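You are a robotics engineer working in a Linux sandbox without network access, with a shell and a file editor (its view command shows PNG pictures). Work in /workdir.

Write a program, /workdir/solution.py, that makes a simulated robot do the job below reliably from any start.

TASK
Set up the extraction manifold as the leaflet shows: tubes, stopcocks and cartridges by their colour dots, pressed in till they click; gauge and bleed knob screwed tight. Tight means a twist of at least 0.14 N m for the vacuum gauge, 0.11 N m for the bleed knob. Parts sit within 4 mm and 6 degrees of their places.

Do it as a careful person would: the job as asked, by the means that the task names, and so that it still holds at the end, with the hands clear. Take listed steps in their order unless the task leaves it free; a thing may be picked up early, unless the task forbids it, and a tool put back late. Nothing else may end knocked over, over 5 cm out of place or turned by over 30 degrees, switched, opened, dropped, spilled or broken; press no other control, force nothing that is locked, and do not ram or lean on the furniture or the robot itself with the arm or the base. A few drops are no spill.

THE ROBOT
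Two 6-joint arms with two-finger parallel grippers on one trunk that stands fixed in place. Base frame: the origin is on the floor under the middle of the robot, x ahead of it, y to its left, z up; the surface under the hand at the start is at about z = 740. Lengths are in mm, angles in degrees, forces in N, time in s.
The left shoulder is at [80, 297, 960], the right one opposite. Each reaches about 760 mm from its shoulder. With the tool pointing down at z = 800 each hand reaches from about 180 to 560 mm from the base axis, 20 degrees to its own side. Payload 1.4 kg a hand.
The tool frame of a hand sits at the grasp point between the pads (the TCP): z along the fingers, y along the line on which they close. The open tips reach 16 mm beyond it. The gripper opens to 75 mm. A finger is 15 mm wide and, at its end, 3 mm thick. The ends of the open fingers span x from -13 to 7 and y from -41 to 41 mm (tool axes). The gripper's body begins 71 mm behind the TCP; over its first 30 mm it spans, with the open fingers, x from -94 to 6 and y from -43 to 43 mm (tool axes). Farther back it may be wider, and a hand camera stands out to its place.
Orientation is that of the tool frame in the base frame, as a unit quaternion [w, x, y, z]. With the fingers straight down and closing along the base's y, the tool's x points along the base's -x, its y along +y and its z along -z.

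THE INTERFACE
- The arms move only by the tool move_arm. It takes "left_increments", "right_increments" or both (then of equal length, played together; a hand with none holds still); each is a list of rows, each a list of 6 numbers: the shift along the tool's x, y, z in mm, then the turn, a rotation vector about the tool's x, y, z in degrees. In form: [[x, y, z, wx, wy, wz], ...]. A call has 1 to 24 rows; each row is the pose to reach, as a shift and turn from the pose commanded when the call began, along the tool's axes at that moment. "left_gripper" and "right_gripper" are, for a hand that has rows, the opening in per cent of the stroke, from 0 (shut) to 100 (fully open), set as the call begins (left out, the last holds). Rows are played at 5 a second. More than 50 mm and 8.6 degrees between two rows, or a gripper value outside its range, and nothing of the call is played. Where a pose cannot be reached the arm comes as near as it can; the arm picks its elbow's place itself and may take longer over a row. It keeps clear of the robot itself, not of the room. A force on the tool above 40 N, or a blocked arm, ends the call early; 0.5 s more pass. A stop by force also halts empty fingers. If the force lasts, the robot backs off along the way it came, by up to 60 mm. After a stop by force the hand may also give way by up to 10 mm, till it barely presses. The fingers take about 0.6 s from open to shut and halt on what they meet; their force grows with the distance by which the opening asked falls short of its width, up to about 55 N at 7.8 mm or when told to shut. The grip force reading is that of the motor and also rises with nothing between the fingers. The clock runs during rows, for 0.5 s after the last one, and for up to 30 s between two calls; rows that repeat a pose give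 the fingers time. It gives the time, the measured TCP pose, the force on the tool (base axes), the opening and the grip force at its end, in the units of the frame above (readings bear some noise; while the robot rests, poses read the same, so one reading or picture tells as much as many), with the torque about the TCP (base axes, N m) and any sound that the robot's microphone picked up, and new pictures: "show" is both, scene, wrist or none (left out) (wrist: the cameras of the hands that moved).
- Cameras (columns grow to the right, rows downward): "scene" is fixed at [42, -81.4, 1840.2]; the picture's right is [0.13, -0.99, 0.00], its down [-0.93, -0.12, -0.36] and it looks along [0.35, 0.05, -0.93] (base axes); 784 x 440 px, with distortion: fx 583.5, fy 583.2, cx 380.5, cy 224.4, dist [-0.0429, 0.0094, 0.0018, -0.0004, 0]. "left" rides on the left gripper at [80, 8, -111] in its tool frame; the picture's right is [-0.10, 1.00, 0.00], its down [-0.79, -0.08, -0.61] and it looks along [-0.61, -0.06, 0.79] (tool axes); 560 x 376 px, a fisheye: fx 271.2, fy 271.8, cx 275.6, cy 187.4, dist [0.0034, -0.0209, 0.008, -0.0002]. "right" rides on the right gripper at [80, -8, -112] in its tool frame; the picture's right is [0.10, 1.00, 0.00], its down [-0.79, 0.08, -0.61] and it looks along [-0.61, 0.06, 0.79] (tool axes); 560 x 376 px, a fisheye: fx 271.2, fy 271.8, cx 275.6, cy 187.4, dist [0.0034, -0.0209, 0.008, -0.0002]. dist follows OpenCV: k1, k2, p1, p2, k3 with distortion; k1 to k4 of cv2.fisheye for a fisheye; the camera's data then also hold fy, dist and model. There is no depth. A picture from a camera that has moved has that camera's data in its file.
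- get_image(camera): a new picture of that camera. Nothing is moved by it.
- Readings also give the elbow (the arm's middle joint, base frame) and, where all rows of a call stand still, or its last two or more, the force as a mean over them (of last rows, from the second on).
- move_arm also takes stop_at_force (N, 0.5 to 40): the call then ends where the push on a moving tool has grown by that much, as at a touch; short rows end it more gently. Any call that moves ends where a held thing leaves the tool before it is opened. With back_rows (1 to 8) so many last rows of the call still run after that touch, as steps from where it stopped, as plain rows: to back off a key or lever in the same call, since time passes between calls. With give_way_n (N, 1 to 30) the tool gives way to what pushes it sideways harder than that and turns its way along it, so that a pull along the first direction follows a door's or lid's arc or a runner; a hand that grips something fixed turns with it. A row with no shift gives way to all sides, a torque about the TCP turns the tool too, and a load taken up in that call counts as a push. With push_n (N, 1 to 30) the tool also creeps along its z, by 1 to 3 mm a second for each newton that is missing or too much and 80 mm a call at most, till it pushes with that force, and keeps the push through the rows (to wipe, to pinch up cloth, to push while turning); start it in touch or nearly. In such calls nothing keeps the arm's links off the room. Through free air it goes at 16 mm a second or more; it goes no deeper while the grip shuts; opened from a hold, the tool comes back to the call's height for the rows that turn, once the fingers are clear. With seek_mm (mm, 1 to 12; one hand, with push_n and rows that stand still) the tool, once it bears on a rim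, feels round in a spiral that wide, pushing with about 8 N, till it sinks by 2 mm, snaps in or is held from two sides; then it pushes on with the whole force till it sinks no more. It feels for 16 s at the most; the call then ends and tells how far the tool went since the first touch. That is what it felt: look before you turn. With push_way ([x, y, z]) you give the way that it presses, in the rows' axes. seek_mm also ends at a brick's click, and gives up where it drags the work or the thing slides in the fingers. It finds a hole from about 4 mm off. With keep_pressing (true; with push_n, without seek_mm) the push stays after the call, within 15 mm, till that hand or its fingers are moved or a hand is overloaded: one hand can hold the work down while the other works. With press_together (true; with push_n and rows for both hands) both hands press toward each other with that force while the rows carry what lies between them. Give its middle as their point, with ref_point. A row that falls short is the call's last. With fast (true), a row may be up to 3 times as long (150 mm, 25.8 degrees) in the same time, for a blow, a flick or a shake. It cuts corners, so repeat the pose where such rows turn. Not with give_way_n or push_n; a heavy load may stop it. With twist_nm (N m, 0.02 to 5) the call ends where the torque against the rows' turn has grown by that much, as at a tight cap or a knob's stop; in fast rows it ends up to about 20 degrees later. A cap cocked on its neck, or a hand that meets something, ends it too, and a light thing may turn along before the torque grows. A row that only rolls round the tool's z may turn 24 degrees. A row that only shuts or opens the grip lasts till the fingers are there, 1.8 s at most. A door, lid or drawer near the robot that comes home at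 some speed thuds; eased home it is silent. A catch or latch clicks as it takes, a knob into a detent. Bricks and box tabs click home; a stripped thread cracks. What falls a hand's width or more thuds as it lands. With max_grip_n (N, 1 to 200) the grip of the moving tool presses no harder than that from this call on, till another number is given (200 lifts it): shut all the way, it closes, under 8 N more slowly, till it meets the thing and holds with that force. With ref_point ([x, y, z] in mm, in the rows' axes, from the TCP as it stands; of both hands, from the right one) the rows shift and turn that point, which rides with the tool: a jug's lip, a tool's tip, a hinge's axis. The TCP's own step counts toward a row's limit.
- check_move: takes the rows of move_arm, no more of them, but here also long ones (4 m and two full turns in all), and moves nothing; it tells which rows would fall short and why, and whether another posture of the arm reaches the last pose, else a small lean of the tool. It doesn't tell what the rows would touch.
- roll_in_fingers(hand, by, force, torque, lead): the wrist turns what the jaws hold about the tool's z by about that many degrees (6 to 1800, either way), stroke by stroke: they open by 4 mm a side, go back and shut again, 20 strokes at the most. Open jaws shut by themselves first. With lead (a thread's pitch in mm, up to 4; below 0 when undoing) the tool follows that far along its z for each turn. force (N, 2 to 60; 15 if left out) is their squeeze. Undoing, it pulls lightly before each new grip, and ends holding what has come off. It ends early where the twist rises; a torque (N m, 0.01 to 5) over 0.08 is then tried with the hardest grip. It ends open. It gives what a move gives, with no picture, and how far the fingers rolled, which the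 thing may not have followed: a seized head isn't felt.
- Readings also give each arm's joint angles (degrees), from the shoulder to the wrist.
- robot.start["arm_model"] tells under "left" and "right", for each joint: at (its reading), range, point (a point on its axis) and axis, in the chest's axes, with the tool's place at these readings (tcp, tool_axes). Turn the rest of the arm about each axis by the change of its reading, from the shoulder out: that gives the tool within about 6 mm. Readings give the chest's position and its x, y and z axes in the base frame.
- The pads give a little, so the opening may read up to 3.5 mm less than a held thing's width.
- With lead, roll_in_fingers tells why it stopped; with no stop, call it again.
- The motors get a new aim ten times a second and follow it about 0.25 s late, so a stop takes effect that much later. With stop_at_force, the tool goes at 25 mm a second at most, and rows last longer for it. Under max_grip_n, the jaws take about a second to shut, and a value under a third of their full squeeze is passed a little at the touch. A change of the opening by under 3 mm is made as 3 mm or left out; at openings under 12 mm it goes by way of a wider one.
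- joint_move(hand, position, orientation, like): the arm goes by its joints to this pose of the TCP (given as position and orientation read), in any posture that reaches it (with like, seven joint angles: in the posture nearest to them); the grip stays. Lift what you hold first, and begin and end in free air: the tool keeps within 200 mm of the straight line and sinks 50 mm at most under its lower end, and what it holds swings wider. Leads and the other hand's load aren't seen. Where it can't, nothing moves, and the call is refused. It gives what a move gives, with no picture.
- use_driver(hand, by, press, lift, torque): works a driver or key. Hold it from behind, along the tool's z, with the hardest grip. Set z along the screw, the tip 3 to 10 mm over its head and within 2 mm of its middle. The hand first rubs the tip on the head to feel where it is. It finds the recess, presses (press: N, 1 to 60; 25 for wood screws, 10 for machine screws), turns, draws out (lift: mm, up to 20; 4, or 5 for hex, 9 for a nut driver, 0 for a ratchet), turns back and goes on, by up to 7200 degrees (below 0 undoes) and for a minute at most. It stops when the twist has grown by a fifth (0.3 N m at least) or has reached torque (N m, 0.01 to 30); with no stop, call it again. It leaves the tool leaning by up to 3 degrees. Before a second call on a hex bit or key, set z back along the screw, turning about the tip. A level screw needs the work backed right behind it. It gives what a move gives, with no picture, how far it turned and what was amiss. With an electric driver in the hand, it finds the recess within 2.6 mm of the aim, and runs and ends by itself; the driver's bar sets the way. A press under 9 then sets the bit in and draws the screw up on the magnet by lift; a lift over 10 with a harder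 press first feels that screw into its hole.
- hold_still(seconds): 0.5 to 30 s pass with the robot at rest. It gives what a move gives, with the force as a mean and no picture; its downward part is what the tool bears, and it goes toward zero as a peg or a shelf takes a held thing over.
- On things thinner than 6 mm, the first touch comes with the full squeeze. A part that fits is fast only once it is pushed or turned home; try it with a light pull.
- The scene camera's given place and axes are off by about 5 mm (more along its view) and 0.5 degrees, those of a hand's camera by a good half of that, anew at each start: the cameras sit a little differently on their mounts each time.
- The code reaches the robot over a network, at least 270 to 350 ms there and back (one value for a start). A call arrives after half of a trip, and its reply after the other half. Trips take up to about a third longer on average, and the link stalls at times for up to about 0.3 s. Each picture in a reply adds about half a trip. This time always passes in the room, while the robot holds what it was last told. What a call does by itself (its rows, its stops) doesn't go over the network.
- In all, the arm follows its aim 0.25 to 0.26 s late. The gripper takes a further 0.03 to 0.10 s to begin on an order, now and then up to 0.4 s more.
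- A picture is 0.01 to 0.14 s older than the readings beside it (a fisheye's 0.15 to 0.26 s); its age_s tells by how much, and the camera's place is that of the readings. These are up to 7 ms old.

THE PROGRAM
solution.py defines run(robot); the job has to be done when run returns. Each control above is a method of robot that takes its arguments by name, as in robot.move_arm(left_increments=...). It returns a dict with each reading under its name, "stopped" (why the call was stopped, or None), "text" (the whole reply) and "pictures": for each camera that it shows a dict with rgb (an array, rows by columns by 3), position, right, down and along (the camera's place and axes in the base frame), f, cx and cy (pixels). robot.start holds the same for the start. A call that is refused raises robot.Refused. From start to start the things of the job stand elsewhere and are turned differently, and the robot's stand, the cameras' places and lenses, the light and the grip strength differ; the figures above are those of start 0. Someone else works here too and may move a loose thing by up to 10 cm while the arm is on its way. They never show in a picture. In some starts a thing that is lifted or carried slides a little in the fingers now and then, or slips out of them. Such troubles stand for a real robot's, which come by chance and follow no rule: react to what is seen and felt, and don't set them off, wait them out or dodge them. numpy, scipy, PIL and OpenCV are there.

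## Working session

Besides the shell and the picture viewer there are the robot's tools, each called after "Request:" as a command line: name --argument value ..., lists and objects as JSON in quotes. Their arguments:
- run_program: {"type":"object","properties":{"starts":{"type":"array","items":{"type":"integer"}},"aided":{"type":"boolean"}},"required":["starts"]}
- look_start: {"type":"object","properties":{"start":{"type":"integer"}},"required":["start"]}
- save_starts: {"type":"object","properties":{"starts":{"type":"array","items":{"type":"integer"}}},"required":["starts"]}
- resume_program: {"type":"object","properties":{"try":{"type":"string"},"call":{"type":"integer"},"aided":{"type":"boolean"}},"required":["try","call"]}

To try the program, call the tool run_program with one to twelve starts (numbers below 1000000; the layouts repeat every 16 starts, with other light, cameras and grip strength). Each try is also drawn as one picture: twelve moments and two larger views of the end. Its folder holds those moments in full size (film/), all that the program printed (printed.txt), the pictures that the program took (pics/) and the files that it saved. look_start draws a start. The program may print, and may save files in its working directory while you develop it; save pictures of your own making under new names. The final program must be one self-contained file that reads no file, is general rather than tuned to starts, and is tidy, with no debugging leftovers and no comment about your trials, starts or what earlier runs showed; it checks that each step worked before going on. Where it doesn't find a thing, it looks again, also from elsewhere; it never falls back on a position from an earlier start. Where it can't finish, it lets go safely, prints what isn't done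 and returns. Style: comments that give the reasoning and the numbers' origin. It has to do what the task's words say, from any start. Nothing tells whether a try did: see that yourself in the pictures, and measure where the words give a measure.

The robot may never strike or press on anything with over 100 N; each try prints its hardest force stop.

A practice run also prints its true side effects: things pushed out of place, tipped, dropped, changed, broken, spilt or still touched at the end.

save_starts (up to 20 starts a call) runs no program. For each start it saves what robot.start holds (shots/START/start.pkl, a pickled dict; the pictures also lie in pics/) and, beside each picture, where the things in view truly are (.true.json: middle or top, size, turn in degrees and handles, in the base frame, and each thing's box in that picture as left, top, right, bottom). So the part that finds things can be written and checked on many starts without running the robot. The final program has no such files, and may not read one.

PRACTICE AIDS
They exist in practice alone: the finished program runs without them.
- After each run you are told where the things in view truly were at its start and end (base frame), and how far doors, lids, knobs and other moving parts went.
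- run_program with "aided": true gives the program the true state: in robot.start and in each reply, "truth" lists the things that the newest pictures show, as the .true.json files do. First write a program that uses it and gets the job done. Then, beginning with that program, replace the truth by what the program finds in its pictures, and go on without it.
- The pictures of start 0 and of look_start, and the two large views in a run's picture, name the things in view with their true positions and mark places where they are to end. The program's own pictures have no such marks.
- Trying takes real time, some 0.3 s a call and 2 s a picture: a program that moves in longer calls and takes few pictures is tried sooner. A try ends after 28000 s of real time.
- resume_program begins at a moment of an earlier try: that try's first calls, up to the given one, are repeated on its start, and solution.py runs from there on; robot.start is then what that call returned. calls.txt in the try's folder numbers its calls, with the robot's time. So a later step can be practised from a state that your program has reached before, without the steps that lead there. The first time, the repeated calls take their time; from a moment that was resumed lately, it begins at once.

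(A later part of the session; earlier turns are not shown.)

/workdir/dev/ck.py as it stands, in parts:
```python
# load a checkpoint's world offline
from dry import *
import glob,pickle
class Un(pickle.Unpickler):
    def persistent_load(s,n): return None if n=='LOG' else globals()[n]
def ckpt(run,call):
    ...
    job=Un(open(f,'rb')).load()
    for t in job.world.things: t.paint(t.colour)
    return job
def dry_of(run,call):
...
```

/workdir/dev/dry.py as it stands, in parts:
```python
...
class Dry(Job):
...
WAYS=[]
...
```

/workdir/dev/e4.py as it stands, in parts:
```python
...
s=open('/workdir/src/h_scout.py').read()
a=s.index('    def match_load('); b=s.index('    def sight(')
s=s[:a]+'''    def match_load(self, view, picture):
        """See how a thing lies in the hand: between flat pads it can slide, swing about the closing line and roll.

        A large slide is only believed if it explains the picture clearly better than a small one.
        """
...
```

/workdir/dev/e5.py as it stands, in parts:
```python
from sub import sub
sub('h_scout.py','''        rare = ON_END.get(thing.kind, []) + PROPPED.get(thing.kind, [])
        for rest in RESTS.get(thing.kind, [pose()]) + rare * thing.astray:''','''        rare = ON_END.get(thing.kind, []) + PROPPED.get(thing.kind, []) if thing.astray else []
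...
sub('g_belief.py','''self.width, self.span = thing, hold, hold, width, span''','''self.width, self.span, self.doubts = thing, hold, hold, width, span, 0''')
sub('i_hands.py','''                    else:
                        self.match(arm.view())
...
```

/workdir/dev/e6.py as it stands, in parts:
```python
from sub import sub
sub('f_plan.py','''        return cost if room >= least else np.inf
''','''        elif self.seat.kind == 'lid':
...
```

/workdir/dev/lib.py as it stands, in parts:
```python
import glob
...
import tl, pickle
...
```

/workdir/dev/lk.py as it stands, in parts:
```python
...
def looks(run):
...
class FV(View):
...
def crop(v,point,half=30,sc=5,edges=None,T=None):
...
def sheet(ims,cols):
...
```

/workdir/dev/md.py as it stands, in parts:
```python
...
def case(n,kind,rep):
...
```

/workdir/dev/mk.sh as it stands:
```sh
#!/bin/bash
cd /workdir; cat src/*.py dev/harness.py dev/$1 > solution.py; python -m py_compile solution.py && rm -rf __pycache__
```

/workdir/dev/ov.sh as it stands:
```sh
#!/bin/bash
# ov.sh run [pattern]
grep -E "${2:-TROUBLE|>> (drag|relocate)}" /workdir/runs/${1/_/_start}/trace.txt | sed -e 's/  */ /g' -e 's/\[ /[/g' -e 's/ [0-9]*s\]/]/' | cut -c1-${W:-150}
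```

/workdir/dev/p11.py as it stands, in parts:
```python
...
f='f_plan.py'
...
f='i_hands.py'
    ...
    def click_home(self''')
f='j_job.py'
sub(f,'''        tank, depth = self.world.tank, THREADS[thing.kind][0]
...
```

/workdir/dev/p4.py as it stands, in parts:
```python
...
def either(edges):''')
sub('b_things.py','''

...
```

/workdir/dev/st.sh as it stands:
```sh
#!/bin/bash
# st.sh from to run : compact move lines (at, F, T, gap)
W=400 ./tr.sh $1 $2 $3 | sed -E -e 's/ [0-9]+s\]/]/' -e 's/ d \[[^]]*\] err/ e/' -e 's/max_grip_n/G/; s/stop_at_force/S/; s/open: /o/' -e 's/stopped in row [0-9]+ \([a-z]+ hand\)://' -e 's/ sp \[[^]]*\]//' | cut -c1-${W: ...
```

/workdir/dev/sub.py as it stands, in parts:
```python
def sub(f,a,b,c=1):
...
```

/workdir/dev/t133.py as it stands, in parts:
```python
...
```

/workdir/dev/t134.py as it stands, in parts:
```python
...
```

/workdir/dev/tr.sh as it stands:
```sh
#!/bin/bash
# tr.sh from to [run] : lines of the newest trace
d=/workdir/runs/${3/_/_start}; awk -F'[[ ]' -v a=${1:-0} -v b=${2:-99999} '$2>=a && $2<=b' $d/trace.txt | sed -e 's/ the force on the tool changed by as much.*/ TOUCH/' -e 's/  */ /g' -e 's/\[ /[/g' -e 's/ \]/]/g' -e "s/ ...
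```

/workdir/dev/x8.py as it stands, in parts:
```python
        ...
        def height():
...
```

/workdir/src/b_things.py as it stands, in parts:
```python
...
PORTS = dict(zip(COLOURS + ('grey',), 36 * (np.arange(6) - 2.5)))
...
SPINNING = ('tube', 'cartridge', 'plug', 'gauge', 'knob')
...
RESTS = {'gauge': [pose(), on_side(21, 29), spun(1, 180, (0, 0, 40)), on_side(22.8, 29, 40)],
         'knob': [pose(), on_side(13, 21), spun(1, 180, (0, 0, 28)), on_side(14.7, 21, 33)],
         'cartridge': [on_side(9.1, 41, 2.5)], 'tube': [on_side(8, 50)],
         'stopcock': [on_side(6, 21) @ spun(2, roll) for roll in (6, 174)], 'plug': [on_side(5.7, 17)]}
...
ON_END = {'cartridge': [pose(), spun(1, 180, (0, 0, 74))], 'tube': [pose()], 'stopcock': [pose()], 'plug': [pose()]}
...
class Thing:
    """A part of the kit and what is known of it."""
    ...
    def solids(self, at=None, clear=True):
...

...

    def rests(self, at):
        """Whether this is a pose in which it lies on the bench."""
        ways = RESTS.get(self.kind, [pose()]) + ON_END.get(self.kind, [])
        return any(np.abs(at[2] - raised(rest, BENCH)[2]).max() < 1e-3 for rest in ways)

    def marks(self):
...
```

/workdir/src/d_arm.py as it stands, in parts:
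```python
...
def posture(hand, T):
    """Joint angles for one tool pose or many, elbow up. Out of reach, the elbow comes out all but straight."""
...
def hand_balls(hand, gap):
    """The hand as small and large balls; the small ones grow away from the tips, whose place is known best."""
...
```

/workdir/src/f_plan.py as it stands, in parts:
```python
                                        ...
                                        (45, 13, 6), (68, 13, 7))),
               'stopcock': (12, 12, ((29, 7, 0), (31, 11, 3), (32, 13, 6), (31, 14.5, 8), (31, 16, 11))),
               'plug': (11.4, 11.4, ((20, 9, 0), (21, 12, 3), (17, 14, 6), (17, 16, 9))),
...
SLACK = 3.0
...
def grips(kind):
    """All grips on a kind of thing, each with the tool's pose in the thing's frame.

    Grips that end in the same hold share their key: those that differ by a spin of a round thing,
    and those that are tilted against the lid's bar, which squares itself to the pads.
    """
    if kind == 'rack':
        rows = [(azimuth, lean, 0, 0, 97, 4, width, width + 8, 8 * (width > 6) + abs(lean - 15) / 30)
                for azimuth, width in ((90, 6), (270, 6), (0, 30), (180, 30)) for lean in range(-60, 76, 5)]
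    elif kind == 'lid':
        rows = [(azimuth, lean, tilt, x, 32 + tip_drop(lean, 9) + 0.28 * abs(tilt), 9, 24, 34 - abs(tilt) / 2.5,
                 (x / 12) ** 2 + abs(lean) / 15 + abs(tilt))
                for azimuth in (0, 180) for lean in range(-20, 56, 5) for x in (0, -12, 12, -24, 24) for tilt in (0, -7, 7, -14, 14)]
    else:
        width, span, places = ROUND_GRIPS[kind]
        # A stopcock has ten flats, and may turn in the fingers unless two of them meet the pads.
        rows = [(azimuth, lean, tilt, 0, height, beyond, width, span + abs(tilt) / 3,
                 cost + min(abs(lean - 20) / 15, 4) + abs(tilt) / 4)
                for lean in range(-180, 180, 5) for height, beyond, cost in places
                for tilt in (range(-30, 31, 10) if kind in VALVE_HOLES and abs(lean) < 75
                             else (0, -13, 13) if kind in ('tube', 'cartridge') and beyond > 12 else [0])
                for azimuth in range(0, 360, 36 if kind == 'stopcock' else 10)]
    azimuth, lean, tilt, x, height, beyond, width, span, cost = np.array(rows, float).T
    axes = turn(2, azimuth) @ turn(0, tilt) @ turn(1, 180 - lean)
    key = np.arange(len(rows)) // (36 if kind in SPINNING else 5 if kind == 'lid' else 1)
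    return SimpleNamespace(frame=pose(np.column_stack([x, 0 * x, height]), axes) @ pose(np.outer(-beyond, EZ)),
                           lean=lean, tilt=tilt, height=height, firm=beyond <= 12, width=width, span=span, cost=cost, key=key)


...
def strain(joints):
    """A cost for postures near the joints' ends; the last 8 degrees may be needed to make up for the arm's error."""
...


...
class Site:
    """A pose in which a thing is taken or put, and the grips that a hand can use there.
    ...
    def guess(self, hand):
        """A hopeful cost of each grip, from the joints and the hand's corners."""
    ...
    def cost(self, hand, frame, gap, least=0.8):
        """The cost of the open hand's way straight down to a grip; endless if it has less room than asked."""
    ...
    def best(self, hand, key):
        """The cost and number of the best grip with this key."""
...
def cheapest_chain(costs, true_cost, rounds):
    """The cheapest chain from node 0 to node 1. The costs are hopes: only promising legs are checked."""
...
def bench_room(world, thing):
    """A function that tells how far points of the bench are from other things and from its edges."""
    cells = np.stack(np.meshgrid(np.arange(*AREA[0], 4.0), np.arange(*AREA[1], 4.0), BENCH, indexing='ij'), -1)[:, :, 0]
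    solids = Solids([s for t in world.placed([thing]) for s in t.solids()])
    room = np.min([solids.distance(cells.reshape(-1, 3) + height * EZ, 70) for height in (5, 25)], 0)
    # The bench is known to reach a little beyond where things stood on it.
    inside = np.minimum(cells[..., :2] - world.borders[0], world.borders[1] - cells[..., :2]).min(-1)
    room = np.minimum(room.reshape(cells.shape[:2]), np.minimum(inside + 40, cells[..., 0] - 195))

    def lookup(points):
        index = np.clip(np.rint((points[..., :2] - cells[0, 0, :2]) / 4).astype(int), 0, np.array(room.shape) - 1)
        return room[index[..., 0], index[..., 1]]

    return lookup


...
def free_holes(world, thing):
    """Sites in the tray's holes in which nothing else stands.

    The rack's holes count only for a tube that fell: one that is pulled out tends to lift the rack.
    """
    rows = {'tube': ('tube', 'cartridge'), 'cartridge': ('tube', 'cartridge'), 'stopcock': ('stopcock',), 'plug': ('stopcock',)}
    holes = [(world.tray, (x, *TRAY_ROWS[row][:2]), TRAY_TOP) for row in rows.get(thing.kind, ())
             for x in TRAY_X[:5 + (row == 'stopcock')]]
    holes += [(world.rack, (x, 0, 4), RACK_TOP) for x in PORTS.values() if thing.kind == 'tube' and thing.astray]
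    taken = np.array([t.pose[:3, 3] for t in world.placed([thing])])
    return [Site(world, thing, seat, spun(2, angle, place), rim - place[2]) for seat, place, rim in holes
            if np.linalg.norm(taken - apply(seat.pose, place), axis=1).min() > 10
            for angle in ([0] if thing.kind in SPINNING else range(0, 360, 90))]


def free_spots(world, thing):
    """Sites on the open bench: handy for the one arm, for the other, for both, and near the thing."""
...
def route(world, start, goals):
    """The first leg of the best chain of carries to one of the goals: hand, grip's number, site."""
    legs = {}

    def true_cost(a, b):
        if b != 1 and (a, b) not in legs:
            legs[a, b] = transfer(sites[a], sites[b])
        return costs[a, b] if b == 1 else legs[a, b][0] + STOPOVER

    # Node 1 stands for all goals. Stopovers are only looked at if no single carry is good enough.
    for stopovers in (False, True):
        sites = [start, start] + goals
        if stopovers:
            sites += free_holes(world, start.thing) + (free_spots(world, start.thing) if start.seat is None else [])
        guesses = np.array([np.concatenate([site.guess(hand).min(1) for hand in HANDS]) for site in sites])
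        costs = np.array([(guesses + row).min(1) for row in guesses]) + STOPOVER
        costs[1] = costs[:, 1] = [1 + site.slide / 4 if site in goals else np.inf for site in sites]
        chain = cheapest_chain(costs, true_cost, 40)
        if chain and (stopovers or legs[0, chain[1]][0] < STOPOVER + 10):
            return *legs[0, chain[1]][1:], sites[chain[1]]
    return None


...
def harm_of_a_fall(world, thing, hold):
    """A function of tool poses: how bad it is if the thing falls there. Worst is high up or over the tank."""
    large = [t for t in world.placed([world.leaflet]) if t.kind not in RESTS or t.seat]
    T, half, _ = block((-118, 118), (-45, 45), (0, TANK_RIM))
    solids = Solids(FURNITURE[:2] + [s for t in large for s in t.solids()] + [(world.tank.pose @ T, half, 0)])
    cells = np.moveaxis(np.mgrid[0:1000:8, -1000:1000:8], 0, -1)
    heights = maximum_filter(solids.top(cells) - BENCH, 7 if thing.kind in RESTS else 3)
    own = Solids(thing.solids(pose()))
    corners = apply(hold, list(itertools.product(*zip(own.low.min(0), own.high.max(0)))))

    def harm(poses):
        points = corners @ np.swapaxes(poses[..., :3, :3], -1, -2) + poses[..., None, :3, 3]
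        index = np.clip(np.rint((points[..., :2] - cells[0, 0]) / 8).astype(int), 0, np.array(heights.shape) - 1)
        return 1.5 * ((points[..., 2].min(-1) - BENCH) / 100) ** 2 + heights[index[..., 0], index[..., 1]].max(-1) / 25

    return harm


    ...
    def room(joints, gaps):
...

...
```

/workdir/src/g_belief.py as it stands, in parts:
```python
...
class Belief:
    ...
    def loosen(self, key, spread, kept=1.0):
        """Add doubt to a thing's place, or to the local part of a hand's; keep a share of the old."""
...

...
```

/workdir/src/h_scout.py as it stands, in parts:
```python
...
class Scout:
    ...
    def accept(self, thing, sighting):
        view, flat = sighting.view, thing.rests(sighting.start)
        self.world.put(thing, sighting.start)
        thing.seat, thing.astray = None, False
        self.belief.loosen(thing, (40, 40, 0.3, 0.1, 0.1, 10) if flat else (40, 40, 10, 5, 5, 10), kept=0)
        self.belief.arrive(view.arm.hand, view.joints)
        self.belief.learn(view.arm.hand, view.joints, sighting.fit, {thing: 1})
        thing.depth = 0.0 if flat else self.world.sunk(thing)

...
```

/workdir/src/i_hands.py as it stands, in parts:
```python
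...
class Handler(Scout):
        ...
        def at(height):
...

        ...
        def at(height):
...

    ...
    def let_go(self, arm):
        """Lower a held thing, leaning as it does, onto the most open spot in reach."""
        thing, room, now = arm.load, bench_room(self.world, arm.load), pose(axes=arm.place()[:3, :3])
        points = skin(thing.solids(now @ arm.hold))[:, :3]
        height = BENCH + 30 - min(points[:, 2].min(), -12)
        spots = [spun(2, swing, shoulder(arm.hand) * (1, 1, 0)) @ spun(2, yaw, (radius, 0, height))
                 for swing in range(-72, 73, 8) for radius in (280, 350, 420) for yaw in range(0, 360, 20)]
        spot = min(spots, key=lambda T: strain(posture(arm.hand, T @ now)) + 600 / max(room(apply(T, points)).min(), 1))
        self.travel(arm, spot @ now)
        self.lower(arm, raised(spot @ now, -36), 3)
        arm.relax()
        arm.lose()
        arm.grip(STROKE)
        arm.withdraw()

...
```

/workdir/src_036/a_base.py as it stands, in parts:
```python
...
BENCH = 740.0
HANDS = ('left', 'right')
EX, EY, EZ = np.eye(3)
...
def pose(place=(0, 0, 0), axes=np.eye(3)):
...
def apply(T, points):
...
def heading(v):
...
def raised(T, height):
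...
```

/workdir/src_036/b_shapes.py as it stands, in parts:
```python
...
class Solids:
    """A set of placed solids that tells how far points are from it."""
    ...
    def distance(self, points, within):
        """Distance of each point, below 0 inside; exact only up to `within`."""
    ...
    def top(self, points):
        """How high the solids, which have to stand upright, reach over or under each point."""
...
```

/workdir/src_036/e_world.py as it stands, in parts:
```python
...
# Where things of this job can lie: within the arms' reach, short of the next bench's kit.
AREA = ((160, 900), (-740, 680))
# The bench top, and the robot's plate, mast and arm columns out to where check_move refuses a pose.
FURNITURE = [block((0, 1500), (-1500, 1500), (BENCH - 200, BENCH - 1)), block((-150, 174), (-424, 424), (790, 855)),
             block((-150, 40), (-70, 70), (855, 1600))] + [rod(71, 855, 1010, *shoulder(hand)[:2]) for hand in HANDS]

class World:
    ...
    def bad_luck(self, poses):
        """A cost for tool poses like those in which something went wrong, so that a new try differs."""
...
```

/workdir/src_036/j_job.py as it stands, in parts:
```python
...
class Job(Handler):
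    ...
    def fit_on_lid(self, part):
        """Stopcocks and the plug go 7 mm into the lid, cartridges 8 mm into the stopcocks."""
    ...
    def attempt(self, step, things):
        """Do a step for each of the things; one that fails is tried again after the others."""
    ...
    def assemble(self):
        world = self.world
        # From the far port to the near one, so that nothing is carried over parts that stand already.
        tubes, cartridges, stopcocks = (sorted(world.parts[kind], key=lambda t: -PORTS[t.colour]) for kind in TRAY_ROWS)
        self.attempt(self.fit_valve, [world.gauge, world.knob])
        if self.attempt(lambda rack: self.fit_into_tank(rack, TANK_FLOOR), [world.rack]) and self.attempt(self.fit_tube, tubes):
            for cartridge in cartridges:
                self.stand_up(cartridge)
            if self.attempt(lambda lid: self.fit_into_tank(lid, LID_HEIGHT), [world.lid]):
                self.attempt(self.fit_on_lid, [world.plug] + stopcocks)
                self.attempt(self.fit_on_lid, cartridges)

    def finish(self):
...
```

```bash
cd /workdir/dev; cat > e7.py <<'E'
from sub import sub
sub('f_plan.py',"""((29, 7, 0), (31, 11, 3), (32, 13, 6), (31, 14.5, 8), (31, 16, 11))),""","""((29, 7, 0), (31, 11, 3), (32, 13, 6), (35, 13, 8), (31, 14.5, 8), (31, 16, 11))),""")
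sub('f_plan.py',"""    key = np.arange(len(rows)) // (36 if kind in SPINNING else 5 if kind == 'lid' else 1)
    return SimpleNamespace(frame=pose(np.column_stack([x, 0 * x, height]), axes) @ pose(np.outer(-beyond, EZ)),
                           lean=lean, tilt=tilt, height=height, firm=beyond <= 12, width=width, span=span, cost=cost, key=key)
""","""    frames = pose(np.column_stack([x, 0 * x, height]), axes) @ pose(np.outer(-beyond, EZ))
    # Its lever is in the way of many grips on a stopcock.
    if kind == 'stopcock':
        own, hand = Solids(Thing(kind).solids(pose())), hand_balls(HANDS[0], round(span[0] + 2 * SLACK))[0]
        cost[[(own.distance(apply(T, hand[:, :3]), 6) - hand[:, 3]).min() < 0.8 for T in frames]] = np.inf
    key = np.arange(len(rows)) // (36 if kind in SPINNING else 5 if kind == 'lid' else 1)
    return SimpleNamespace(frame=frames, lean=lean, tilt=tilt, height=height, firm=beyond <= 12, width=width, span=span, cost=cost, key=key)
""")
E
python e7.py; export OMP_NUM_THREADS=1; python t133.py 300,-195 > o1.txt & python t133.py 320,-15; wait; cat o1.txt; python t134.py | cut -c1-100 | head -20
```

```text
[320. -15. 740.] 0:r100>b-90(2s) 30:NONE(1s) 60:l90>b120(1s) 90:l-75>b120(1s) 120:l-75>b120(1s) 150:l-75>b120(1s) 180:r-90>b60(1s) 210:l90>b120(1s) 240:l90>b120(1s) 270:l90>b120(1s) 300:l95>b120(1s) 330:r100>b-90(1s)
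[320. -15. 740.] 0:r100>b-120(1s) 30:r105>b-120(1s) 60:r90>b-120(1s) 90:r90>b-120(1s) 120:r90>b-120(1s) 150:r90>b-120(1s) 180:l-90>b-60(1s) 210:l-75>b120(1s) 240:r-75>b-120(1s) 270:r-75>b-120(1s) 300:r100>b-120(1s) 330:r90>b-120(1s)
[ 300. -195.  740.] 0:r90>b-90(2s) 30:r90>b-90(1s) 60:r90>b-90(1s) 90:l-50>b120(1s) 120:l-75>b120(1s) 150:r85>b-90(1s) 180:l85>b120(1s) 210:l100>b-60(1s) 240:r-75>b-120(1s) 270:r100>b-90(1s) 300:NONE(1s) 330:r105>b-90(1s)
[ 300. -195.  740.] 0:r90>b-120(1s) 30:r90>b-120(1s) 60:r90>b-120(1s) 90:r90>b-120(1s) 120:r90>b-120(1s) 150:r90>b-120(1s) 180:l90>b120(1s) 210:NONE(1s) 240:r-90>b-120(1s) 270:r-75>b-120(1s) 300:r105>b-120(1s) 330:r90>b-120(1s)
b[341. -15.]h180r-1 b[ 344. -513.]h60r-1 39.4 39.4 right -90.0 31.0
b[ 344. -513.]h60r-1 b[320. -33.]h120r-1 27.4 29.4 right 100.0 35.0
b[320. -33.]h120r-1 tray[-21. -48.]h0r-0 28.1 inf left -180.0 29.0
b[ 344. -513.]h60r-1 b[320. -18.]h120r-1 27.4 29.4 right 100.0 35.0
b[320. -18.]h120r-1 tray[-21. -48.]h0r-0 28.2 inf left -180.0 29.0
b[341. -15.]h180r-1 b[310.  21.]h-90r-1 43.7 inf left -180.0 29.0
b[ 344. -513.]h60r-1 b[295. -21.]h90r-1 26.7 28.6 right 100.0 35.0
b[295. -21.]h90r-1 tray[-21. -48.]h0r-0 29.5 inf left -180.0 29.0
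b[ 344. -513.]h60r-1 b[336.   3.]h-120r-1 30.1 30.1 right -75.0 35.0
b[336.   3.]h-120r-1 tray[-21. -48.]h0r-0 27.3 inf left -180.0 29.0
b[ 344. -513.]h60r-1 b[ 355. -474.]h-90r-1 26.8 28.8 right 100.0 35.0
b[ 355. -474.]h-90r-1 tray[-21. -48.]h180r0 26.5 26.5 right 55.0 31.0
tray[-21. -48.]h180r0 tray[ 63. -48.]h90r0 6.5 6.5 left 20.0 29.0
tray[ 63. -48.]h90r0 lid[-18.   0.]h0r0 6.1 6.1 right 20.0 29.0
('right', np.int64(1134), <lib.Site object at 0x7fab72329e60>)
b[341. -15.]h180r-1 ['l', [], 'r', [-90]]
b[ 394. -255.]h0r-1 ['l', [], 'r', [75, 90, 105]]
b[394. 375.]h0r-1 ['l', [75, 90, 105], 'r', []]
b[292. -10.]h30r-1 ['l', [85, 105], 'r', [85, 105]]
b[ 344. -513.]h60r-1 ['l', [], 'r', [-90, 95]]
```

```bash
cd /workdir/dev; cat > e7.py <<'E'
from sub import sub
sub('f_plan.py',"chain = cheapest_chain(costs, true_cost, 40)","chain = cheapest_chain(costs, true_cost, 120)")
sub('i_hands.py',"""        spot = min(spots, key=lambda T: strain(posture(arm.hand, T @ now)) + 600 / max(room(apply(T, points)).min(), 1))
""","""        spot = min(spots, key=lambda T: strain(posture(arm.hand, T @ now)) + self.world.bad_luck(T @ now)
                   + 600 / max(room(apply(T, points)).min(), 1))
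        self.world.mishaps.append(spot @ now)
""")
E
python e7.py; export OMP_NUM_THREADS=1; timeout 570 python md.py stopcock 4 0 1 2 3 4 5 6 7 > o1.txt 2>&1 & timeout 570 python md.py stopcock 4 8 9 10 11 12 13 14 15 > o2.txt 2>&1; wait; cat o1.txt o2.txt | grep -v "^ok" | cut -c1-220; grep -c ^ok o1.txt o2.txt; grep -h fetch o1.txt o2.txt | grep ^ok | cut -c1-200 | head -20
```

```text
SUM stopcock 0 32
BAD 8 0 [553. -43. 740.] tank [-134.    4.] h-8^0.0 fetch !no hand gets at the yellow stopcock! 3s
BAD 8 1 [603.  32. 740.] tank [-212.   49.] h-168^0.0 fetch !no hand gets at the purple stopcock! 2s
BAD 12 3 [554. -65. 740.] tank [-48.  76.] h-110^0.0 fetch !no hand gets at the green stopcock! 2s
BAD 13 3 [284. 267. 740.] tank [-212. -154.] h-144^0.0 fetch fetch fetch fetch fetch fetch fetch fetch fetch fetch !gave up on the purple stopcock: it takes too many stops! 22s
BAD 15 1 [354. -24. 740.] tank [-154.  -43.] h143^0.0 fetch fetch fetch fetch fetch fetch fetch fetch fetch fetch !gave up on the green stopcock: it takes too many stops! 29s
BAD 15 3 [287. -62. 740.] tank [-114. -109.] h166^0.0 fetch fetch fetch fetch fetch fetch fetch fetch fetch fetch !gave up on the blue stopcock: it takes too many stops! 28s
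SUM stopcock 6 32
o1.txt:32
o2.txt:26
ok  0 0 [ 444. -114.  874.] tank [ 27. -30.] h-49^0.0 fetch fetch sto:l55(19)>tray sto:r20 9s
ok  0 1 [396.  18. 740.] tank [-109.  -66.] h48^0.0 fetch sto:l-75(24)>bench[410. 372.]^0 sto:l55(22)>tray sto:l20>tray sto:r20 10s
ok  0 2 [433.  70. 770.] tank [-157.  -24.] h54^0.0 fetch sto:l90(22)>bench[330. 372.]^0 sto:l55(20)>tray sto:l20>tray sto:r20 9s
ok  1 0 [403.  86. 740.] tank [-174.    9.] h-145^0.0 fetch sto:l-75(22)>bench[481. 360.]^0 sto:l-50(20)>tray sto:l15 7s
ok  1 2 [ 464. -218.  740.] tank [134.  49.] h124^0.0 fetch sto:r-90(32)>bench[ 360. -468.]^0 sto:r55(21)>tray sto:r5 6s
ok  1 3 [366.  12. 874.] tank [-102.  -33.] h37^0.0 fetch sto:r55(20)>tray sto:r15 5s
ok  2 3 [ 499. -112.  874.] tank [-4. 29.] h176^0.0 fetch sto:r-90(32)>bench[ 366. -477.]^0 sto:r55(18)>tray sto:l40 11s
ok  3 0 [524.  63. 770.] tank [-174.   -6.] h-61^0.0 fetch sto:l90(17)>bench[404. 327.]^0 sto:l55(23)>tray sto:l40 7s
ok  3 3 [466.  22. 740.] tank [-133.  -64.] h39^0.0 fetch sto:l-75(22)>bench[336. -18.]^0 sto:r55(18)>tray sto:l60 7s
ok  4 0 [560. 161. 740.] tank [-155.   51.] h56^0.0 fetch sto:l55(18)>tray sto:l20 6s
ok  4 1 [553.  30. 874.] tank [-24.  45.] h-31^0.0 fetch sto:l90(18)>bench[320.  18.]^0 sto:l55(18)>tray sto:r35 7s
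ok  4 2 [377. 146. 740.] tank [-137. -132.] h11^0.0 fetch sto:l55(18)>tray sto:l20 6s
ok  5 0 [407.  52. 740.] tank [-145.  -17.] h-64^0.0 fetch sto:r-75(22)>bench[388. 130.]^0 sto:l55(19)>tray sto:l20 14s
ok  5 1 [413. -28. 886.] tank [-66.  -2.] h-2^0.0 fetch sto:r90(19)>bench[ 337. -520.]^0 sto:r55(18)>tray sto:l25 13s
ok  5 2 [395.  13. 874.] tank [-106.  -25.] h-98^0.0 fetch sto:l100(22)>bench[292.  34.]^0 sto:l55(18)>tray sto:l30 8s
ok  6 0 [379.  98. 740.] tank [-268. -115.] h-14^0.0 fetch sto:r-75(23)>bench[254.  18.]^0 sto:r55(20)>tray sto:r25 9s
ok  6 1 [452. 126. 770.] tank [-299.  -44.] h-144^0.0 fetch sto:r95(19)>bench[270.  -3.]^0 sto:l55(20)>tray sto:r25 10s
ok  7 1 [ 452. -137.  874.] tank [16. 38.] h108^0.0 fetch sto:r55(17)>tray sto:l15>tray sto:r20 10s
ok  7 3 [386. -36. 874.] tank [-82. -32.] h-36^0.0 fetch sto:r55(17)>tray sto:l30 8s
ok  8 2 [478.  46. 770.] tank [-218.  -76.] h17^0.0 fetch sto:l-75(23)>bench[350. -93.]^0 sto:r55(19)>tray sto:r20 7s
```

```bash
cd /workdir/dev; cat > t135.py <<'E'
import sys; sys.argv=['x','stopcock']
from md import *
for n,rep in((13,3),(15,1),(15,3)):
    j,t,p=case(n,'stopcock',rep); w=j.world; print(n,w.tray.pose[:3,3],heading(w.tray.pose[:,0]))
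    sp=free_spots(w,t); tab=sp[0].table
    for h in HANDS:
        G=np.array([x.guess(h)[:,0] for x in sp]).min(0); ks=np.flatnonzero(np.isfinite(G)&(abs(tab.lean)<75)); print(h,'bench',sorted({(int(tab.lean[k]),int(tab.height[k]),int(tab.cost[k])) for k in ks}))
        for x in free_holes(w,t):
            g=x.guess(h)[:,0]; f=np.isfinite(g)
            if f.any(): print('   ',x.local[0,3],round(heading(x.local[:,0])),tab.lean[f].min(),tab.lean[f].max(),[(int(tab.lean[k]),round(x.best(h,k)[0],0)) for k in ks if f[k]])
E
python t135.py | cut -c1-250 | head -70
```

```text
13 [413. 341. 740.] -87.68215035709699
left bench [(-50, 31, 15), (55, 31, 13)]
    -21.0 0 -60.0 65.0 [(-50, inf)]
    -21.0 90 -60.0 65.0 [(55, np.float64(14.0))]
    -21.0 180 -60.0 65.0 [(-50, inf)]
    -21.0 -90 -60.0 65.0 [(55, np.float64(14.0))]
    105.0 0 -45.0 65.0 []
    105.0 90 -60.0 65.0 [(55, np.float64(11.0))]
    105.0 180 -65.0 65.0 []
    105.0 -90 -65.0 65.0 [(55, np.float64(11.0))]
right bench [(-50, 31, 15), (55, 31, 13)]
    -21.0 0 65.0 65.0 []
    -21.0 180 60.0 65.0 []
    105.0 0 35.0 65.0 []
    105.0 90 35.0 65.0 []
    105.0 180 35.0 65.0 []
    105.0 -90 35.0 65.0 []
15 [283. 131. 740.] -122.1357652878626
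left bench [(-50, 31, 15), (55, 31, 13)]
    -63.0 0 -65.0 60.0 [(-50, inf)]
    -63.0 90 -65.0 65.0 []
    -63.0 180 -65.0 60.0 [(-50, inf)]
    -63.0 -90 -65.0 65.0 []
    -21.0 0 -60.0 65.0 [(-50, inf)]
    -21.0 90 -60.0 55.0 []
    -21.0 180 -60.0 65.0 [(-50, inf)]
    -21.0 -90 -60.0 55.0 []
    63.0 0 -45.0 45.0 []
    63.0 90 -45.0 55.0 []
    63.0 180 -45.0 45.0 []
    63.0 -90 -45.0 55.0 []
    105.0 0 -45.0 -5.0 []
    105.0 90 -40.0 0.0 []
    105.0 180 -45.0 -5.0 []
    105.0 -90 -40.0 0.0 []
right bench [(-50, 31, 15), (55, 31, 13)]
    -63.0 0 -15.0 65.0 []
    -63.0 90 20.0 40.0 []
    -63.0 180 -15.0 65.0 []
    -63.0 -90 20.0 45.0 []
    -21.0 0 -15.0 65.0 []
    -21.0 90 -45.0 65.0 [(55, inf)]
    -21.0 180 -15.0 65.0 []
    -21.0 -90 -45.0 65.0 [(55, inf)]
    63.0 0 -45.0 65.0 []
    63.0 90 -45.0 65.0 [(55, inf)]
    63.0 180 -45.0 65.0 []
    63.0 -90 -45.0 65.0 [(55, inf)]
    105.0 0 -60.0 65.0 []
    105.0 90 -45.0 65.0 [(55, inf)]
    105.0 180 -60.0 65.0 []
    105.0 -90 -45.0 65.0 [(55, inf)]
15 [283. 131. 740.] -122.1357652878626
left bench [(-50, 31, 15), (55, 31, 13)]
    -63.0 0 -65.0 60.0 [(-50, inf)]
    -63.0 90 -65.0 65.0 []
    -63.0 180 -65.0 60.0 [(-50, inf)]
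    -63.0 -90 -65.0 65.0 []
    -21.0 0 -60.0 65.0 [(-50, inf)]
    -21.0 90 -60.0 55.0 []
    -21.0 180 -60.0 65.0 [(-50, inf)]
    -21.0 -90 -60.0 55.0 []
    105.0 0 -45.0 -5.0 []
    105.0 90 -40.0 0.0 []
    105.0 180 -45.0 -5.0 []
    105.0 -90 -40.0 0.0 []
right bench [(-50, 31, 15), (55, 31, 13)]
    -63.0 0 -15.0 65.0 []
    -63.0 90 20.0 40.0 []
    -63.0 180 -15.0 65.0 []
```

```bash
cd /workdir/dev; cat > e7.py <<'E'
from sub import sub
sub('f_plan.py',"else range(0, 360, 90))]","else range(0, 360, 30))]")
E
python e7.py; cat > t136.py <<'E'
import sys; A=sys.argv[1:]; sys.argv=['x','stopcock']
from md import *
import lib
nm=lambda s: f"{s.seat.kind if s.seat else 'b'}{s.local[:2,3]}h{heading(s.at[:,2]) if not s.seat else heading(s.local[:,0]):.0f}r{s.at[2,0]:.0f}"
_t=transfer
def tr(a,b):
    r=_t(a,b); g=min((a.guess(h).min(1)+b.guess(h).min(1)).min() for h in HANDS); LG.append(f"{nm(a)} {nm(b)} {g:.0f} {r[0]:.0f} {r[1][0]}{a.table.lean[r[2]]:.0f}"); return r
lib.transfer=tr
for n,rep in eval(A[0]):
    LG=[]; j,t,p=case(n,'stopcock',rep); w=j.world; t0=time.time()
    r=route(w,Site(w,t,None,t.pose),[Site(w,t,w.lid,pose((PORTS[t.colour],0,35)),7)]); print(n,rep,bool(r),len(LG),round(time.time()-t0)); print('\n'.join(LG[-int(A[1]):]))
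E
python t136.py "(13,3),(15,1),(15,3)" 14
```

```text
13 3 False 0 2

15 1 True 5 3
b[371. -37.]h143r-1 b[ 400. -399.]h-90r-1 30 30 r80
b[ 400. -399.]h-90r-1 tray[-21. -48.]h-150r0 25 inf l-180
b[371. -37.]h143r-1 b[322. -10.]h30r-1 29 29 r80
b[322. -10.]h30r-1 tray[-21. -48.]h30r0 30 30 l55
tray[-21. -48.]h30r0 lid[-18.   0.]h0r0 6 6 r15
15 3 True 19 2
b[ 382. -430.]h30r1 tray[-21. -48.]h90r0 31 inf l-180
b[ 400. -399.]h-90r1 tray[105. -48.]h90r0 30 inf l-180
b[ 400. -399.]h-90r1 tray[-63. -48.]h30r0 26 inf l-180
b[ 382. -430.]h30r1 tray[105. -48.]h90r0 32 inf l-180
b[ 382. -430.]h30r1 tray[-63. -48.]h30r0 28 inf l-180
b[307. -67.]h166r1 b[ 382. -410.]h-30r1 41 41 r90
b[ 382. -410.]h-30r1 b[ 410. -402.]h-120r1 25 25 r90
b[ 410. -402.]h-120r1 tray[-21. -48.]h30r0 26 inf l-180
b[ 410. -402.]h-120r1 tray[-21. -48.]h90r0 29 inf l-180
b[ 382. -410.]h-30r1 b[300. -78.]h60r1 23 27 r75
b[300. -78.]h60r1 tray[-21. -48.]h180r0 29 inf l-180
b[ 382. -410.]h-30r1 b[337. -10.]h30r1 23 23 r90
b[337. -10.]h30r1 tray[-21. -48.]h-150r0 27 27 l55
tray[-21. -48.]h-150r0 lid[18.  0.]h0r0 9 9 r10
```

```bash
cd /workdir/dev; cat > t137.py <<'E'
import sys; A=sys.argv[1:]; sys.argv=['x','stopcock']
from md import *
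import lib
_r=route
def rt(w,s,g):
    r=_r(w,s,g); print(s.at[:3,3],round(heading(s.at[:,2])),round(s.at[2,0]),[np.isfinite(s.guess(h)).sum() for h in HANDS],[np.isfinite(g[0].guess(h)).sum() for h in HANDS],bool(r)); return r
lib.route=rt
j,t,p=case(13,'stopcock',3)
try: j.fit_on_lid(t)
except Trouble as e: print(e)
print(OUT)
E
python t137.py
```

```text
[301. 279. 746.] -144 1 [np.int64(0), np.int64(0)] [np.int64(67), np.int64(46)] False
[283.  77. 746.] 96 -1 [np.int64(3), np.int64(5)] [np.int64(67), np.int64(46)] False
[ 298. -326.  746.] -12 1 [np.int64(0), np.int64(9)] [np.int64(67), np.int64(46)] True
[370. 234. 762.] 0 0 [np.int64(373), np.int64(22)] [np.int64(67), np.int64(46)] True
['fetch', 'fetch', 'sto:r55(16)>tray', 'sto:l25']
```

```bash
cd /workdir/dev; W=175 ./st.sh 243 268 037_6; cat mo.py
```

```text
[243] l 19 e [0.1 -1.5 -0.1] 0.8 at [301.7 129.8 788.8] F [-0.8 0.9 -0.1] T [1 1 3] gap 24.4 {o24.0}
[244] look l d [-0.7 0. 0.3 0. -0. -0.] tray:198/84 green_stopcock:40/80
[245] l 2 e [-0.3 -0.2 0.9] 0.2 at [300.9 131.1 778.] F [0.6 0.2 -0.2] T [-3 1 3] gap 24.4 
[246] look l d [0.1 -0.2 0. 0. 0. 0.] tray:155/84 green_stopcock:37/76
[247] l 5 e [0.5 -0.7 1.1] 0.5 at [301.7 130.5 760.2] F [1.3 0.3 -0.3] T [-2 4 -1] gap 24.4 {S: 6}
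[248] l 1 e [0.6 0. 1.4] 0.3 at [301.5 130.8 760.5] F [-0.5 0.1 -0.1] T [-2 2 4] gap 9.9 {G: 200, o0.0}
[249] l 4 e [0.4 -1. -3.] 0.3 at [302. 130.1 787.5] F [1.7 -1. -1.7] T [-1 0 -1] gap 9.9 
[249] >> put green stopcock@tray[63. -48. 22.]
[250] l 16 e [0. -0.3 -1.3] 0.6 at [321.4 18.1 801.2] F [-0.4 0.9 -0.5] T [-3 -3 -1] gap 9.9 
[251] l 17 e [-1. -0.8 -1.] 0.3 at [414.9 46.5 866.3] F [-2.6 1. -0.1] T [0 0 -1] gap 9.9 
[252] l 4 e [0.5 0.3 0.4] 0.0 at [416.4 47.5 832.6] F [-0.6 -0.4 -0.3] T [0 -1 0] gap 9.9 
[253] look l d [0.6 -0.3 0.1 -0.2 -0.1 0.1] tray:333/74 lid:20/100 leaflet:56/93 HELD [0.3 -0.4 -0.1 -0.5 -0.1 -3.7] 12 0.71
[254] l 4 e [-0.2 0.7 0.] 0.6 at [415.8 47.9 822.3] F [-0.6 1.9 0.3] T [1 1 0] gap 9.9 
[255] look l d [0. 0.3 0.4 -0. 0. -0.] tray:308/74 lid:19/100 leaflet:49/91 HELD [0.3 -0.5 -0. -0.6 -0.3 -3.9] 12 0.71
[256] l 4 e [0.7 -0.1 1.5] 0.3 at [416.8 47. 817.3] F [-0.2 1.4 0.4] T [-3 -1 -3] gap 9.9 {S: 8}
[257] l 3 e [-1. 0.8 -0.6] 0.2 at [415.1 47.9 812.7] F [-0.3 -0.5 0.1] T [0 -4 2] gap 9.9 {S: 8}
[257] offset [-1. 0.9 10.5]
[258] l 1 e [0.2 0.3 -1.1] 0.2 at [416.1 47.2 811.7] F [-1.2 1. 0.8] T [2 2 3] gap 9.9 {S: 8}
[258] offset [0.1 0.3 9.5]
[259] l 7 e [1.1 -0.3 11.7] 0.5 at [417.3 46.9 809.9] F [-0.2 -0.2 1.4] T [4 -3 -4] gap 9.9 {S: 6}  TOUCH
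[260] l 6 e [4.4 0.2 8.2] 2.3 at [421.5 48.6 806.4] F [-3.9 0.8 8.8] T [0 16 -4] gap 9.9 {S: 11}
[260] offset [6.8 2.3 4.7]
[260] offset [6.8 2.3 4.7]
[261] l 4 e [-0.1 -0.3 -1.9] 0.4 at [421.2 47.9 821.8] F [-0.3 -0.3 -1.1] T [2 -2 -3] gap 9.9 
[262] l 2 e [-0.1 -0.4 0.5] 0.3 at [416.3 47.1 822.7] F [2. -1.2 -0.9] T [0 2 -2] gap 9.9 
[263] look l d [0.2 -0.1 0.1 -0. 0. 0.] tray:318/76 lid:19/100 leaflet:52/96 HELD?
[264] l 4 e [-0.9 0.7 1.7] 0.1 at [415.3 47.7 817.4] F [-0.5 -0.5 0.1] T [1 0 1] gap 9.9 {S: 8}
[265] l 3 e [0.4 -0.1 -0.2] 0.2 at [416.5 46.8 813.] F [-1.4 2.1 0.1] T [2 -3 -1] gap 9.9 {S: 8}
[265] offset [0.1 -0.3 10.7]
[266] l 8 e [1.6 1.5 9.6] 0.6 at [417.4 47.8 807.8] F [0.7 -0.7 0.3] T [2 2 1] gap 9.9 {S: 6}  TOUCH
[267] l 5 e [3.1 1.4 6.6] 1.9 at [419.4 48.3 804.8] F [-1.4 0.8 8.2] T [2 12 3] gap 9.9 {S: 11}
[267] offset [4.3 2.1 3.1]
[267] offset [4.3 2.1 3.1]
[267] >> release off [4.3 2.1 3.1] tilt 1.8
[268] l 1 e [0.1 0.3 1.3] 0.6 at [419.7 48.7 806.1] F [-2.3 -1. 5.] T [0 14 0] gap 9.9 
import sys,glob,cv2,numpy as np
# mo.py run cols scale n1 n2 ... : montage of overlay pictures (r prefix = raw)
d='/workdir/runs/'+sys.argv[1].replace('_','_start'); cols=int(sys.argv[2]); crop=sys.argv[3]; ims=[]
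for a in sys.argv[4:]:
    if a[0]=='r':
        im=cv2.imread(sorted(glob.glob(f'{d}/pics/{int(a[1:]):03d}_*.png'))[0]); im=cv2.resize(im[::-1,::-1] if im.shape[1]==560 else im,(1120,752),interpolation=cv2.INTER_CUBIC)
    else: im=cv2.imread(f'{d}/f{int(a):04d}.jpg')
    if im is None: continue
    im=cv2.resize(im[260:752,280:840],None,fx=.7,fy=.7,interpolation=cv2.INTER_AREA) if crop=='c' else cv2.resize(im,None,fx=float(crop),fy=float(crop),interpolation=cv2.INTER_AREA)
    cv2.putText(im,a,(4,18),0,.6,(0,255,255),2); ims.append(im)
while len(ims)%cols: ims.append(0*ims[0])
cv2.imwrite('/workdir/v/a.png',np.vstack([np.hstack(ims[i:i+cols]) for i in range(0,len(ims),cols)]))
```

```bash
cd /workdir/dev; cat > t138.py <<'E'
from lk import *
ims=[]
for run,ns in eval(sys.argv[1]).items():
    L=looks(run); j=ckpt(run,0)
    for n in ns or [n for n,r in L.items() if r['load'] and 'stopcock' in r['load'] and r['hold'][2,3]>30 and abs(r['hold'][0,2])>.7]:
        r=L[n]; v=FV(j,r); t=Thing('stopcock',r['load'].split()[0]); T=r['tool']@r['hold']
        ims.append(crop(v,apply(T,(0,0,18)),26,4,t.edges,T))
sheet(ims,7)
E
python t138.py "{'037_6':(),'037_3':(),'037_0':()}"
```

```text
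(no output)
```

View /workdir/v/a.png

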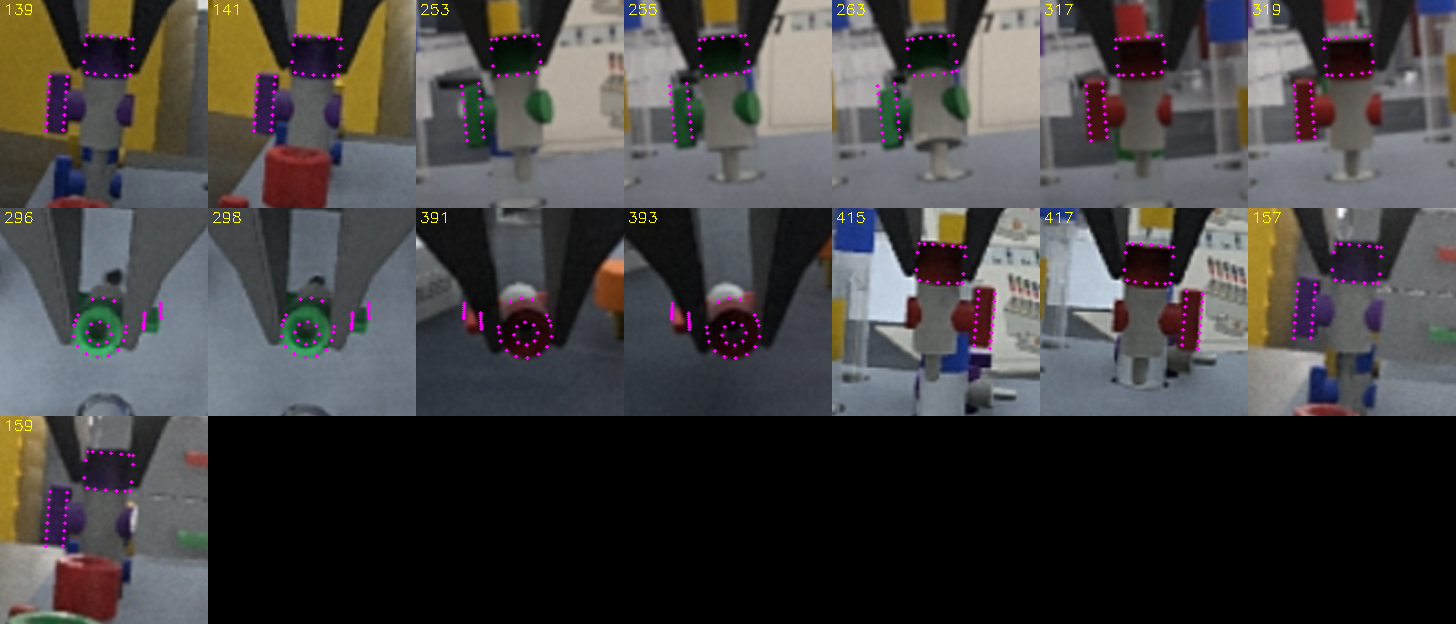

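```bash
cd /workdir/dev; W=200 ./ov.sh 037_9 "^\[(7[89]|8[0-9]|9[0-9]) .*(scan|inspect|look|DRILL)" | cut -c1-200 | head -20; ls ../runs/037_start9/film/; python - <<'E'
import cv2,glob,numpy as np
f=sorted(glob.glob('/workdir/runs/037_start9/film/*'))
ims=[cv2.resize(cv2.imread(x),(700,440)) for x in (f[3],f[-2])]
cv2.imwrite('/workdir/v/a.png',np.hstack(ims))
E
```

```text
[79] DRILL drop purple stopcock [256.9 106.7 823.6]
[81] >> inspect purple stopcock [239.3 94.1] missed 0
[84] look r d [0.2 0.2 -0.3 -0. -0. 0. ] sp [2.4 2.6 1. ] tray:415/87
[89] look l d [-0.2 0.2 0.2 0. 0. 0. ] sp [2.6 2.5 0.4] tray:402/93
[89] scan purple stopcock 89 -15/38@190,152^1.0
[94] look r d [0.7 0.2 -0.1 -0. -0. 0. ] sp [2.5 2.5 1. ] tray:381/85
[96] look r d [-1. 0.1 0.3 0. -0.1 -0.1] sp [2.5 2.7 0.4] tray:241/86 leaflet:17/89
00_0s.png
01_43s.png
02_85s.png
03_157s.png
04_225s.png
05_322s.png
06_449s.png
07_627s.png
08_863s.png
09_1012s.png
10_1182s.png
11_1368s.png
```

View /workdir/v/a.png

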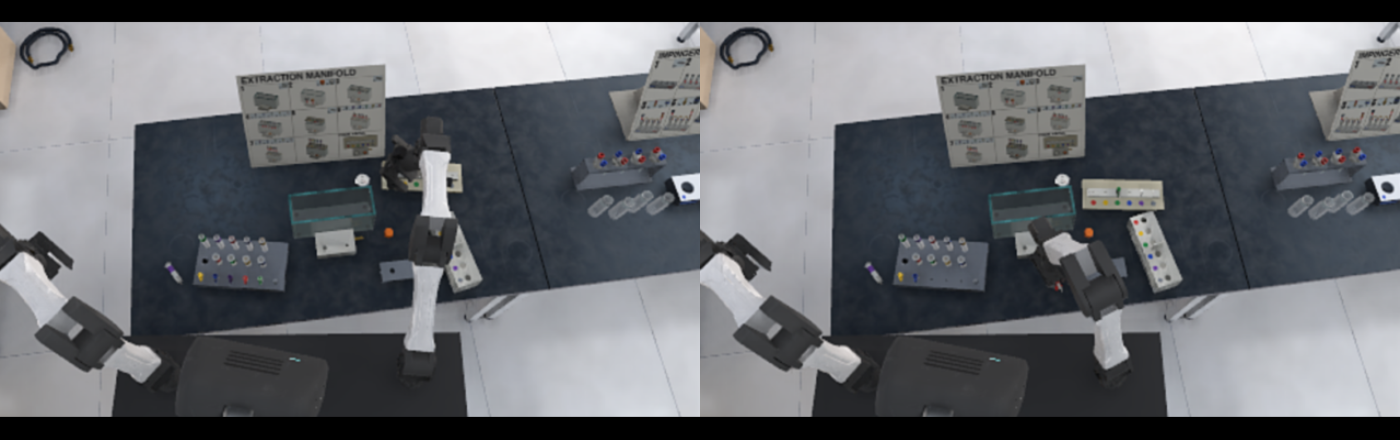

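```bash
cd /workdir/dev; cat > t139.py <<'E'
from dry import *
import dry; dry.VERB=0
H=np.zeros(6); Z=[]
for n in map(int,sys.argv[1:]):
    OUT.clear(); WAYS.clear(); j=Dry(n); j.assemble()
    for P,z in WAYS:
        d=np.linalg.norm(np.diff(P[:,:3,3],axis=0),axis=1); H+=np.histogram(P[1:,0,3],(0,220,260,300,340,400,900),weights=d)[0]; Z.append((d@z[1:],d.sum()))
    print(n,' '.join(o for o in OUT if o[:3] in('sto','plu') or '!' in o))
Z=np.sum(Z,0); print(H/len(sys.argv[1:]),'mean height',round(Z[0]/Z[1]))
E
export OMP_NUM_THREADS=1; python t139.py 1 3 7 9 13 15 > o1.txt & sleep 3; cat > e7.py <<'E'
from sub import sub
sub('f_plan.py',"""Worst is high up or over the tank.\"\"\"""","""

    Worst is high up, over the tank, or for a thing that can roll, by the bench's near edge.
    \"\"\"""")
sub('f_plan.py',"falls there. \n","falls there.\n")
sub('f_plan.py',"""        return 1.5 * ((points[..., 2].min(-1) - BENCH) / 100) ** 2 + heights[index[..., 0], index[..., 1]].max(-1) / 25
""","""        brink = 5 * np.exp(np.minimum(0, BENCH_EDGE - points[..., 0].mean(-1)) / 55) * (thing.kind in RESTS)
        return 1.5 * ((points[..., 2].min(-1) - BENCH) / 100) ** 2 + heights[index[..., 0], index[..., 1]].max(-1) / 25 + brink
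""")
sub('f_plan.py',"cells[..., 0] - 195)","cells[..., 0] - BENCH_EDGE)")
sub('e_world.py',"AREA = ((160, 900), (-740, 680))\n","AREA = ((160, 900), (-740, 680))\n# The bench begins just ahead of the robot's plate.\nBENCH_EDGE = 195\n")
sub('b_things.py','''    def rests(self, at):
        """Whether this is a pose in which it lies on the bench."""
        ways = RESTS.get(self.kind, [pose()]) + ON_END.get(self.kind, [])
        return any(np.abs(at[2] - raised(rest, BENCH)[2]).max() < 1e-3 for rest in ways)
''','''    def rests(self, at, anywhere=False):
        """Whether this is a pose in which it lies on the bench, or on any level top."""
        ways = RESTS.get(self.kind, [pose()]) + ON_END.get(self.kind, [])
        return any(np.abs(at - raised(rest, BENCH))[2, :4 - anywhere].max() < 1e-3 for rest in ways)
''')
sub('h_scout.py','''        self.belief.loosen(thing, (40, 40, 0.3, 0.1, 0.1, 10) if flat else (40, 40, 10, 5, 5, 10), kept=0)
''','''        height, lean = (0.3, 0.1) if flat else (2, 3) if thing.kind in RESTS and thing.rests(sighting.start, True) else (10, 5)
        self.belief.loosen(thing, (40, 40, height, lean, lean, 10), kept=0)
''')
sub('j_job.py','''                self.attempt(self.fit_on_lid, cartridges)
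''','''                # A part that fell between the cartridges in the tray can be got at once these are gone.
                self.attempt(self.fit_on_lid, cartridges + [world.plug] + stopcocks)
''')
E
python e7.py; python t139.py 1 3 7 9 13 15 > o2.txt; wait; cat o1.txt o2.txt
```

```text
1 plu:r5 sto:l15>tray sto:r15 sto:l15>tray sto:r15 sto:r15 sto:l15 sto:l15
3 plu:r20 sto:l60 sto:l50 sto:l45 sto:l40 sto:l35
7 plu:r5 sto:l15>tray sto:r30 sto:l35 sto:r15 sto:l25 sto:l15
9 plu:r15 sto:r25 sto:r35(14) sto:r20 sto:l35 sto:l30
13 plu:l20 sto:l20 sto:l20 sto:l20 sto:l20 sto:l20
15 plu:r-5 sto:r15 sto:l15>tray sto:r15 sto:r10 sto:l30 sto:r15
[  16.  238.  541.  841. 1864. 5716.] mean height 119
1 plu:r5 sto:l15>tray sto:r15 sto:l15>tray sto:r15 sto:r15 sto:l15 sto:l15
3 plu:r20 sto:l60 sto:l50 sto:l45 sto:l40 sto:l35
7 plu:r5 sto:l15>tray sto:r30 sto:l35 sto:r15 sto:l25 sto:l15
9 plu:r15 sto:r25 sto:r35(14) sto:r20 sto:l35 sto:l30
13 plu:l20 sto:l20 sto:l20 sto:l20 sto:l20 sto:l20
15 plu:r-5 sto:r15 sto:l15>tray sto:r15 sto:r10 sto:l30 sto:r15
[  13.  145.  516.  773. 1951. 5807.] mean height 119
```

```bash
cd /workdir/dev; ./mk.sh x16.py
```

```text
(no output)
```

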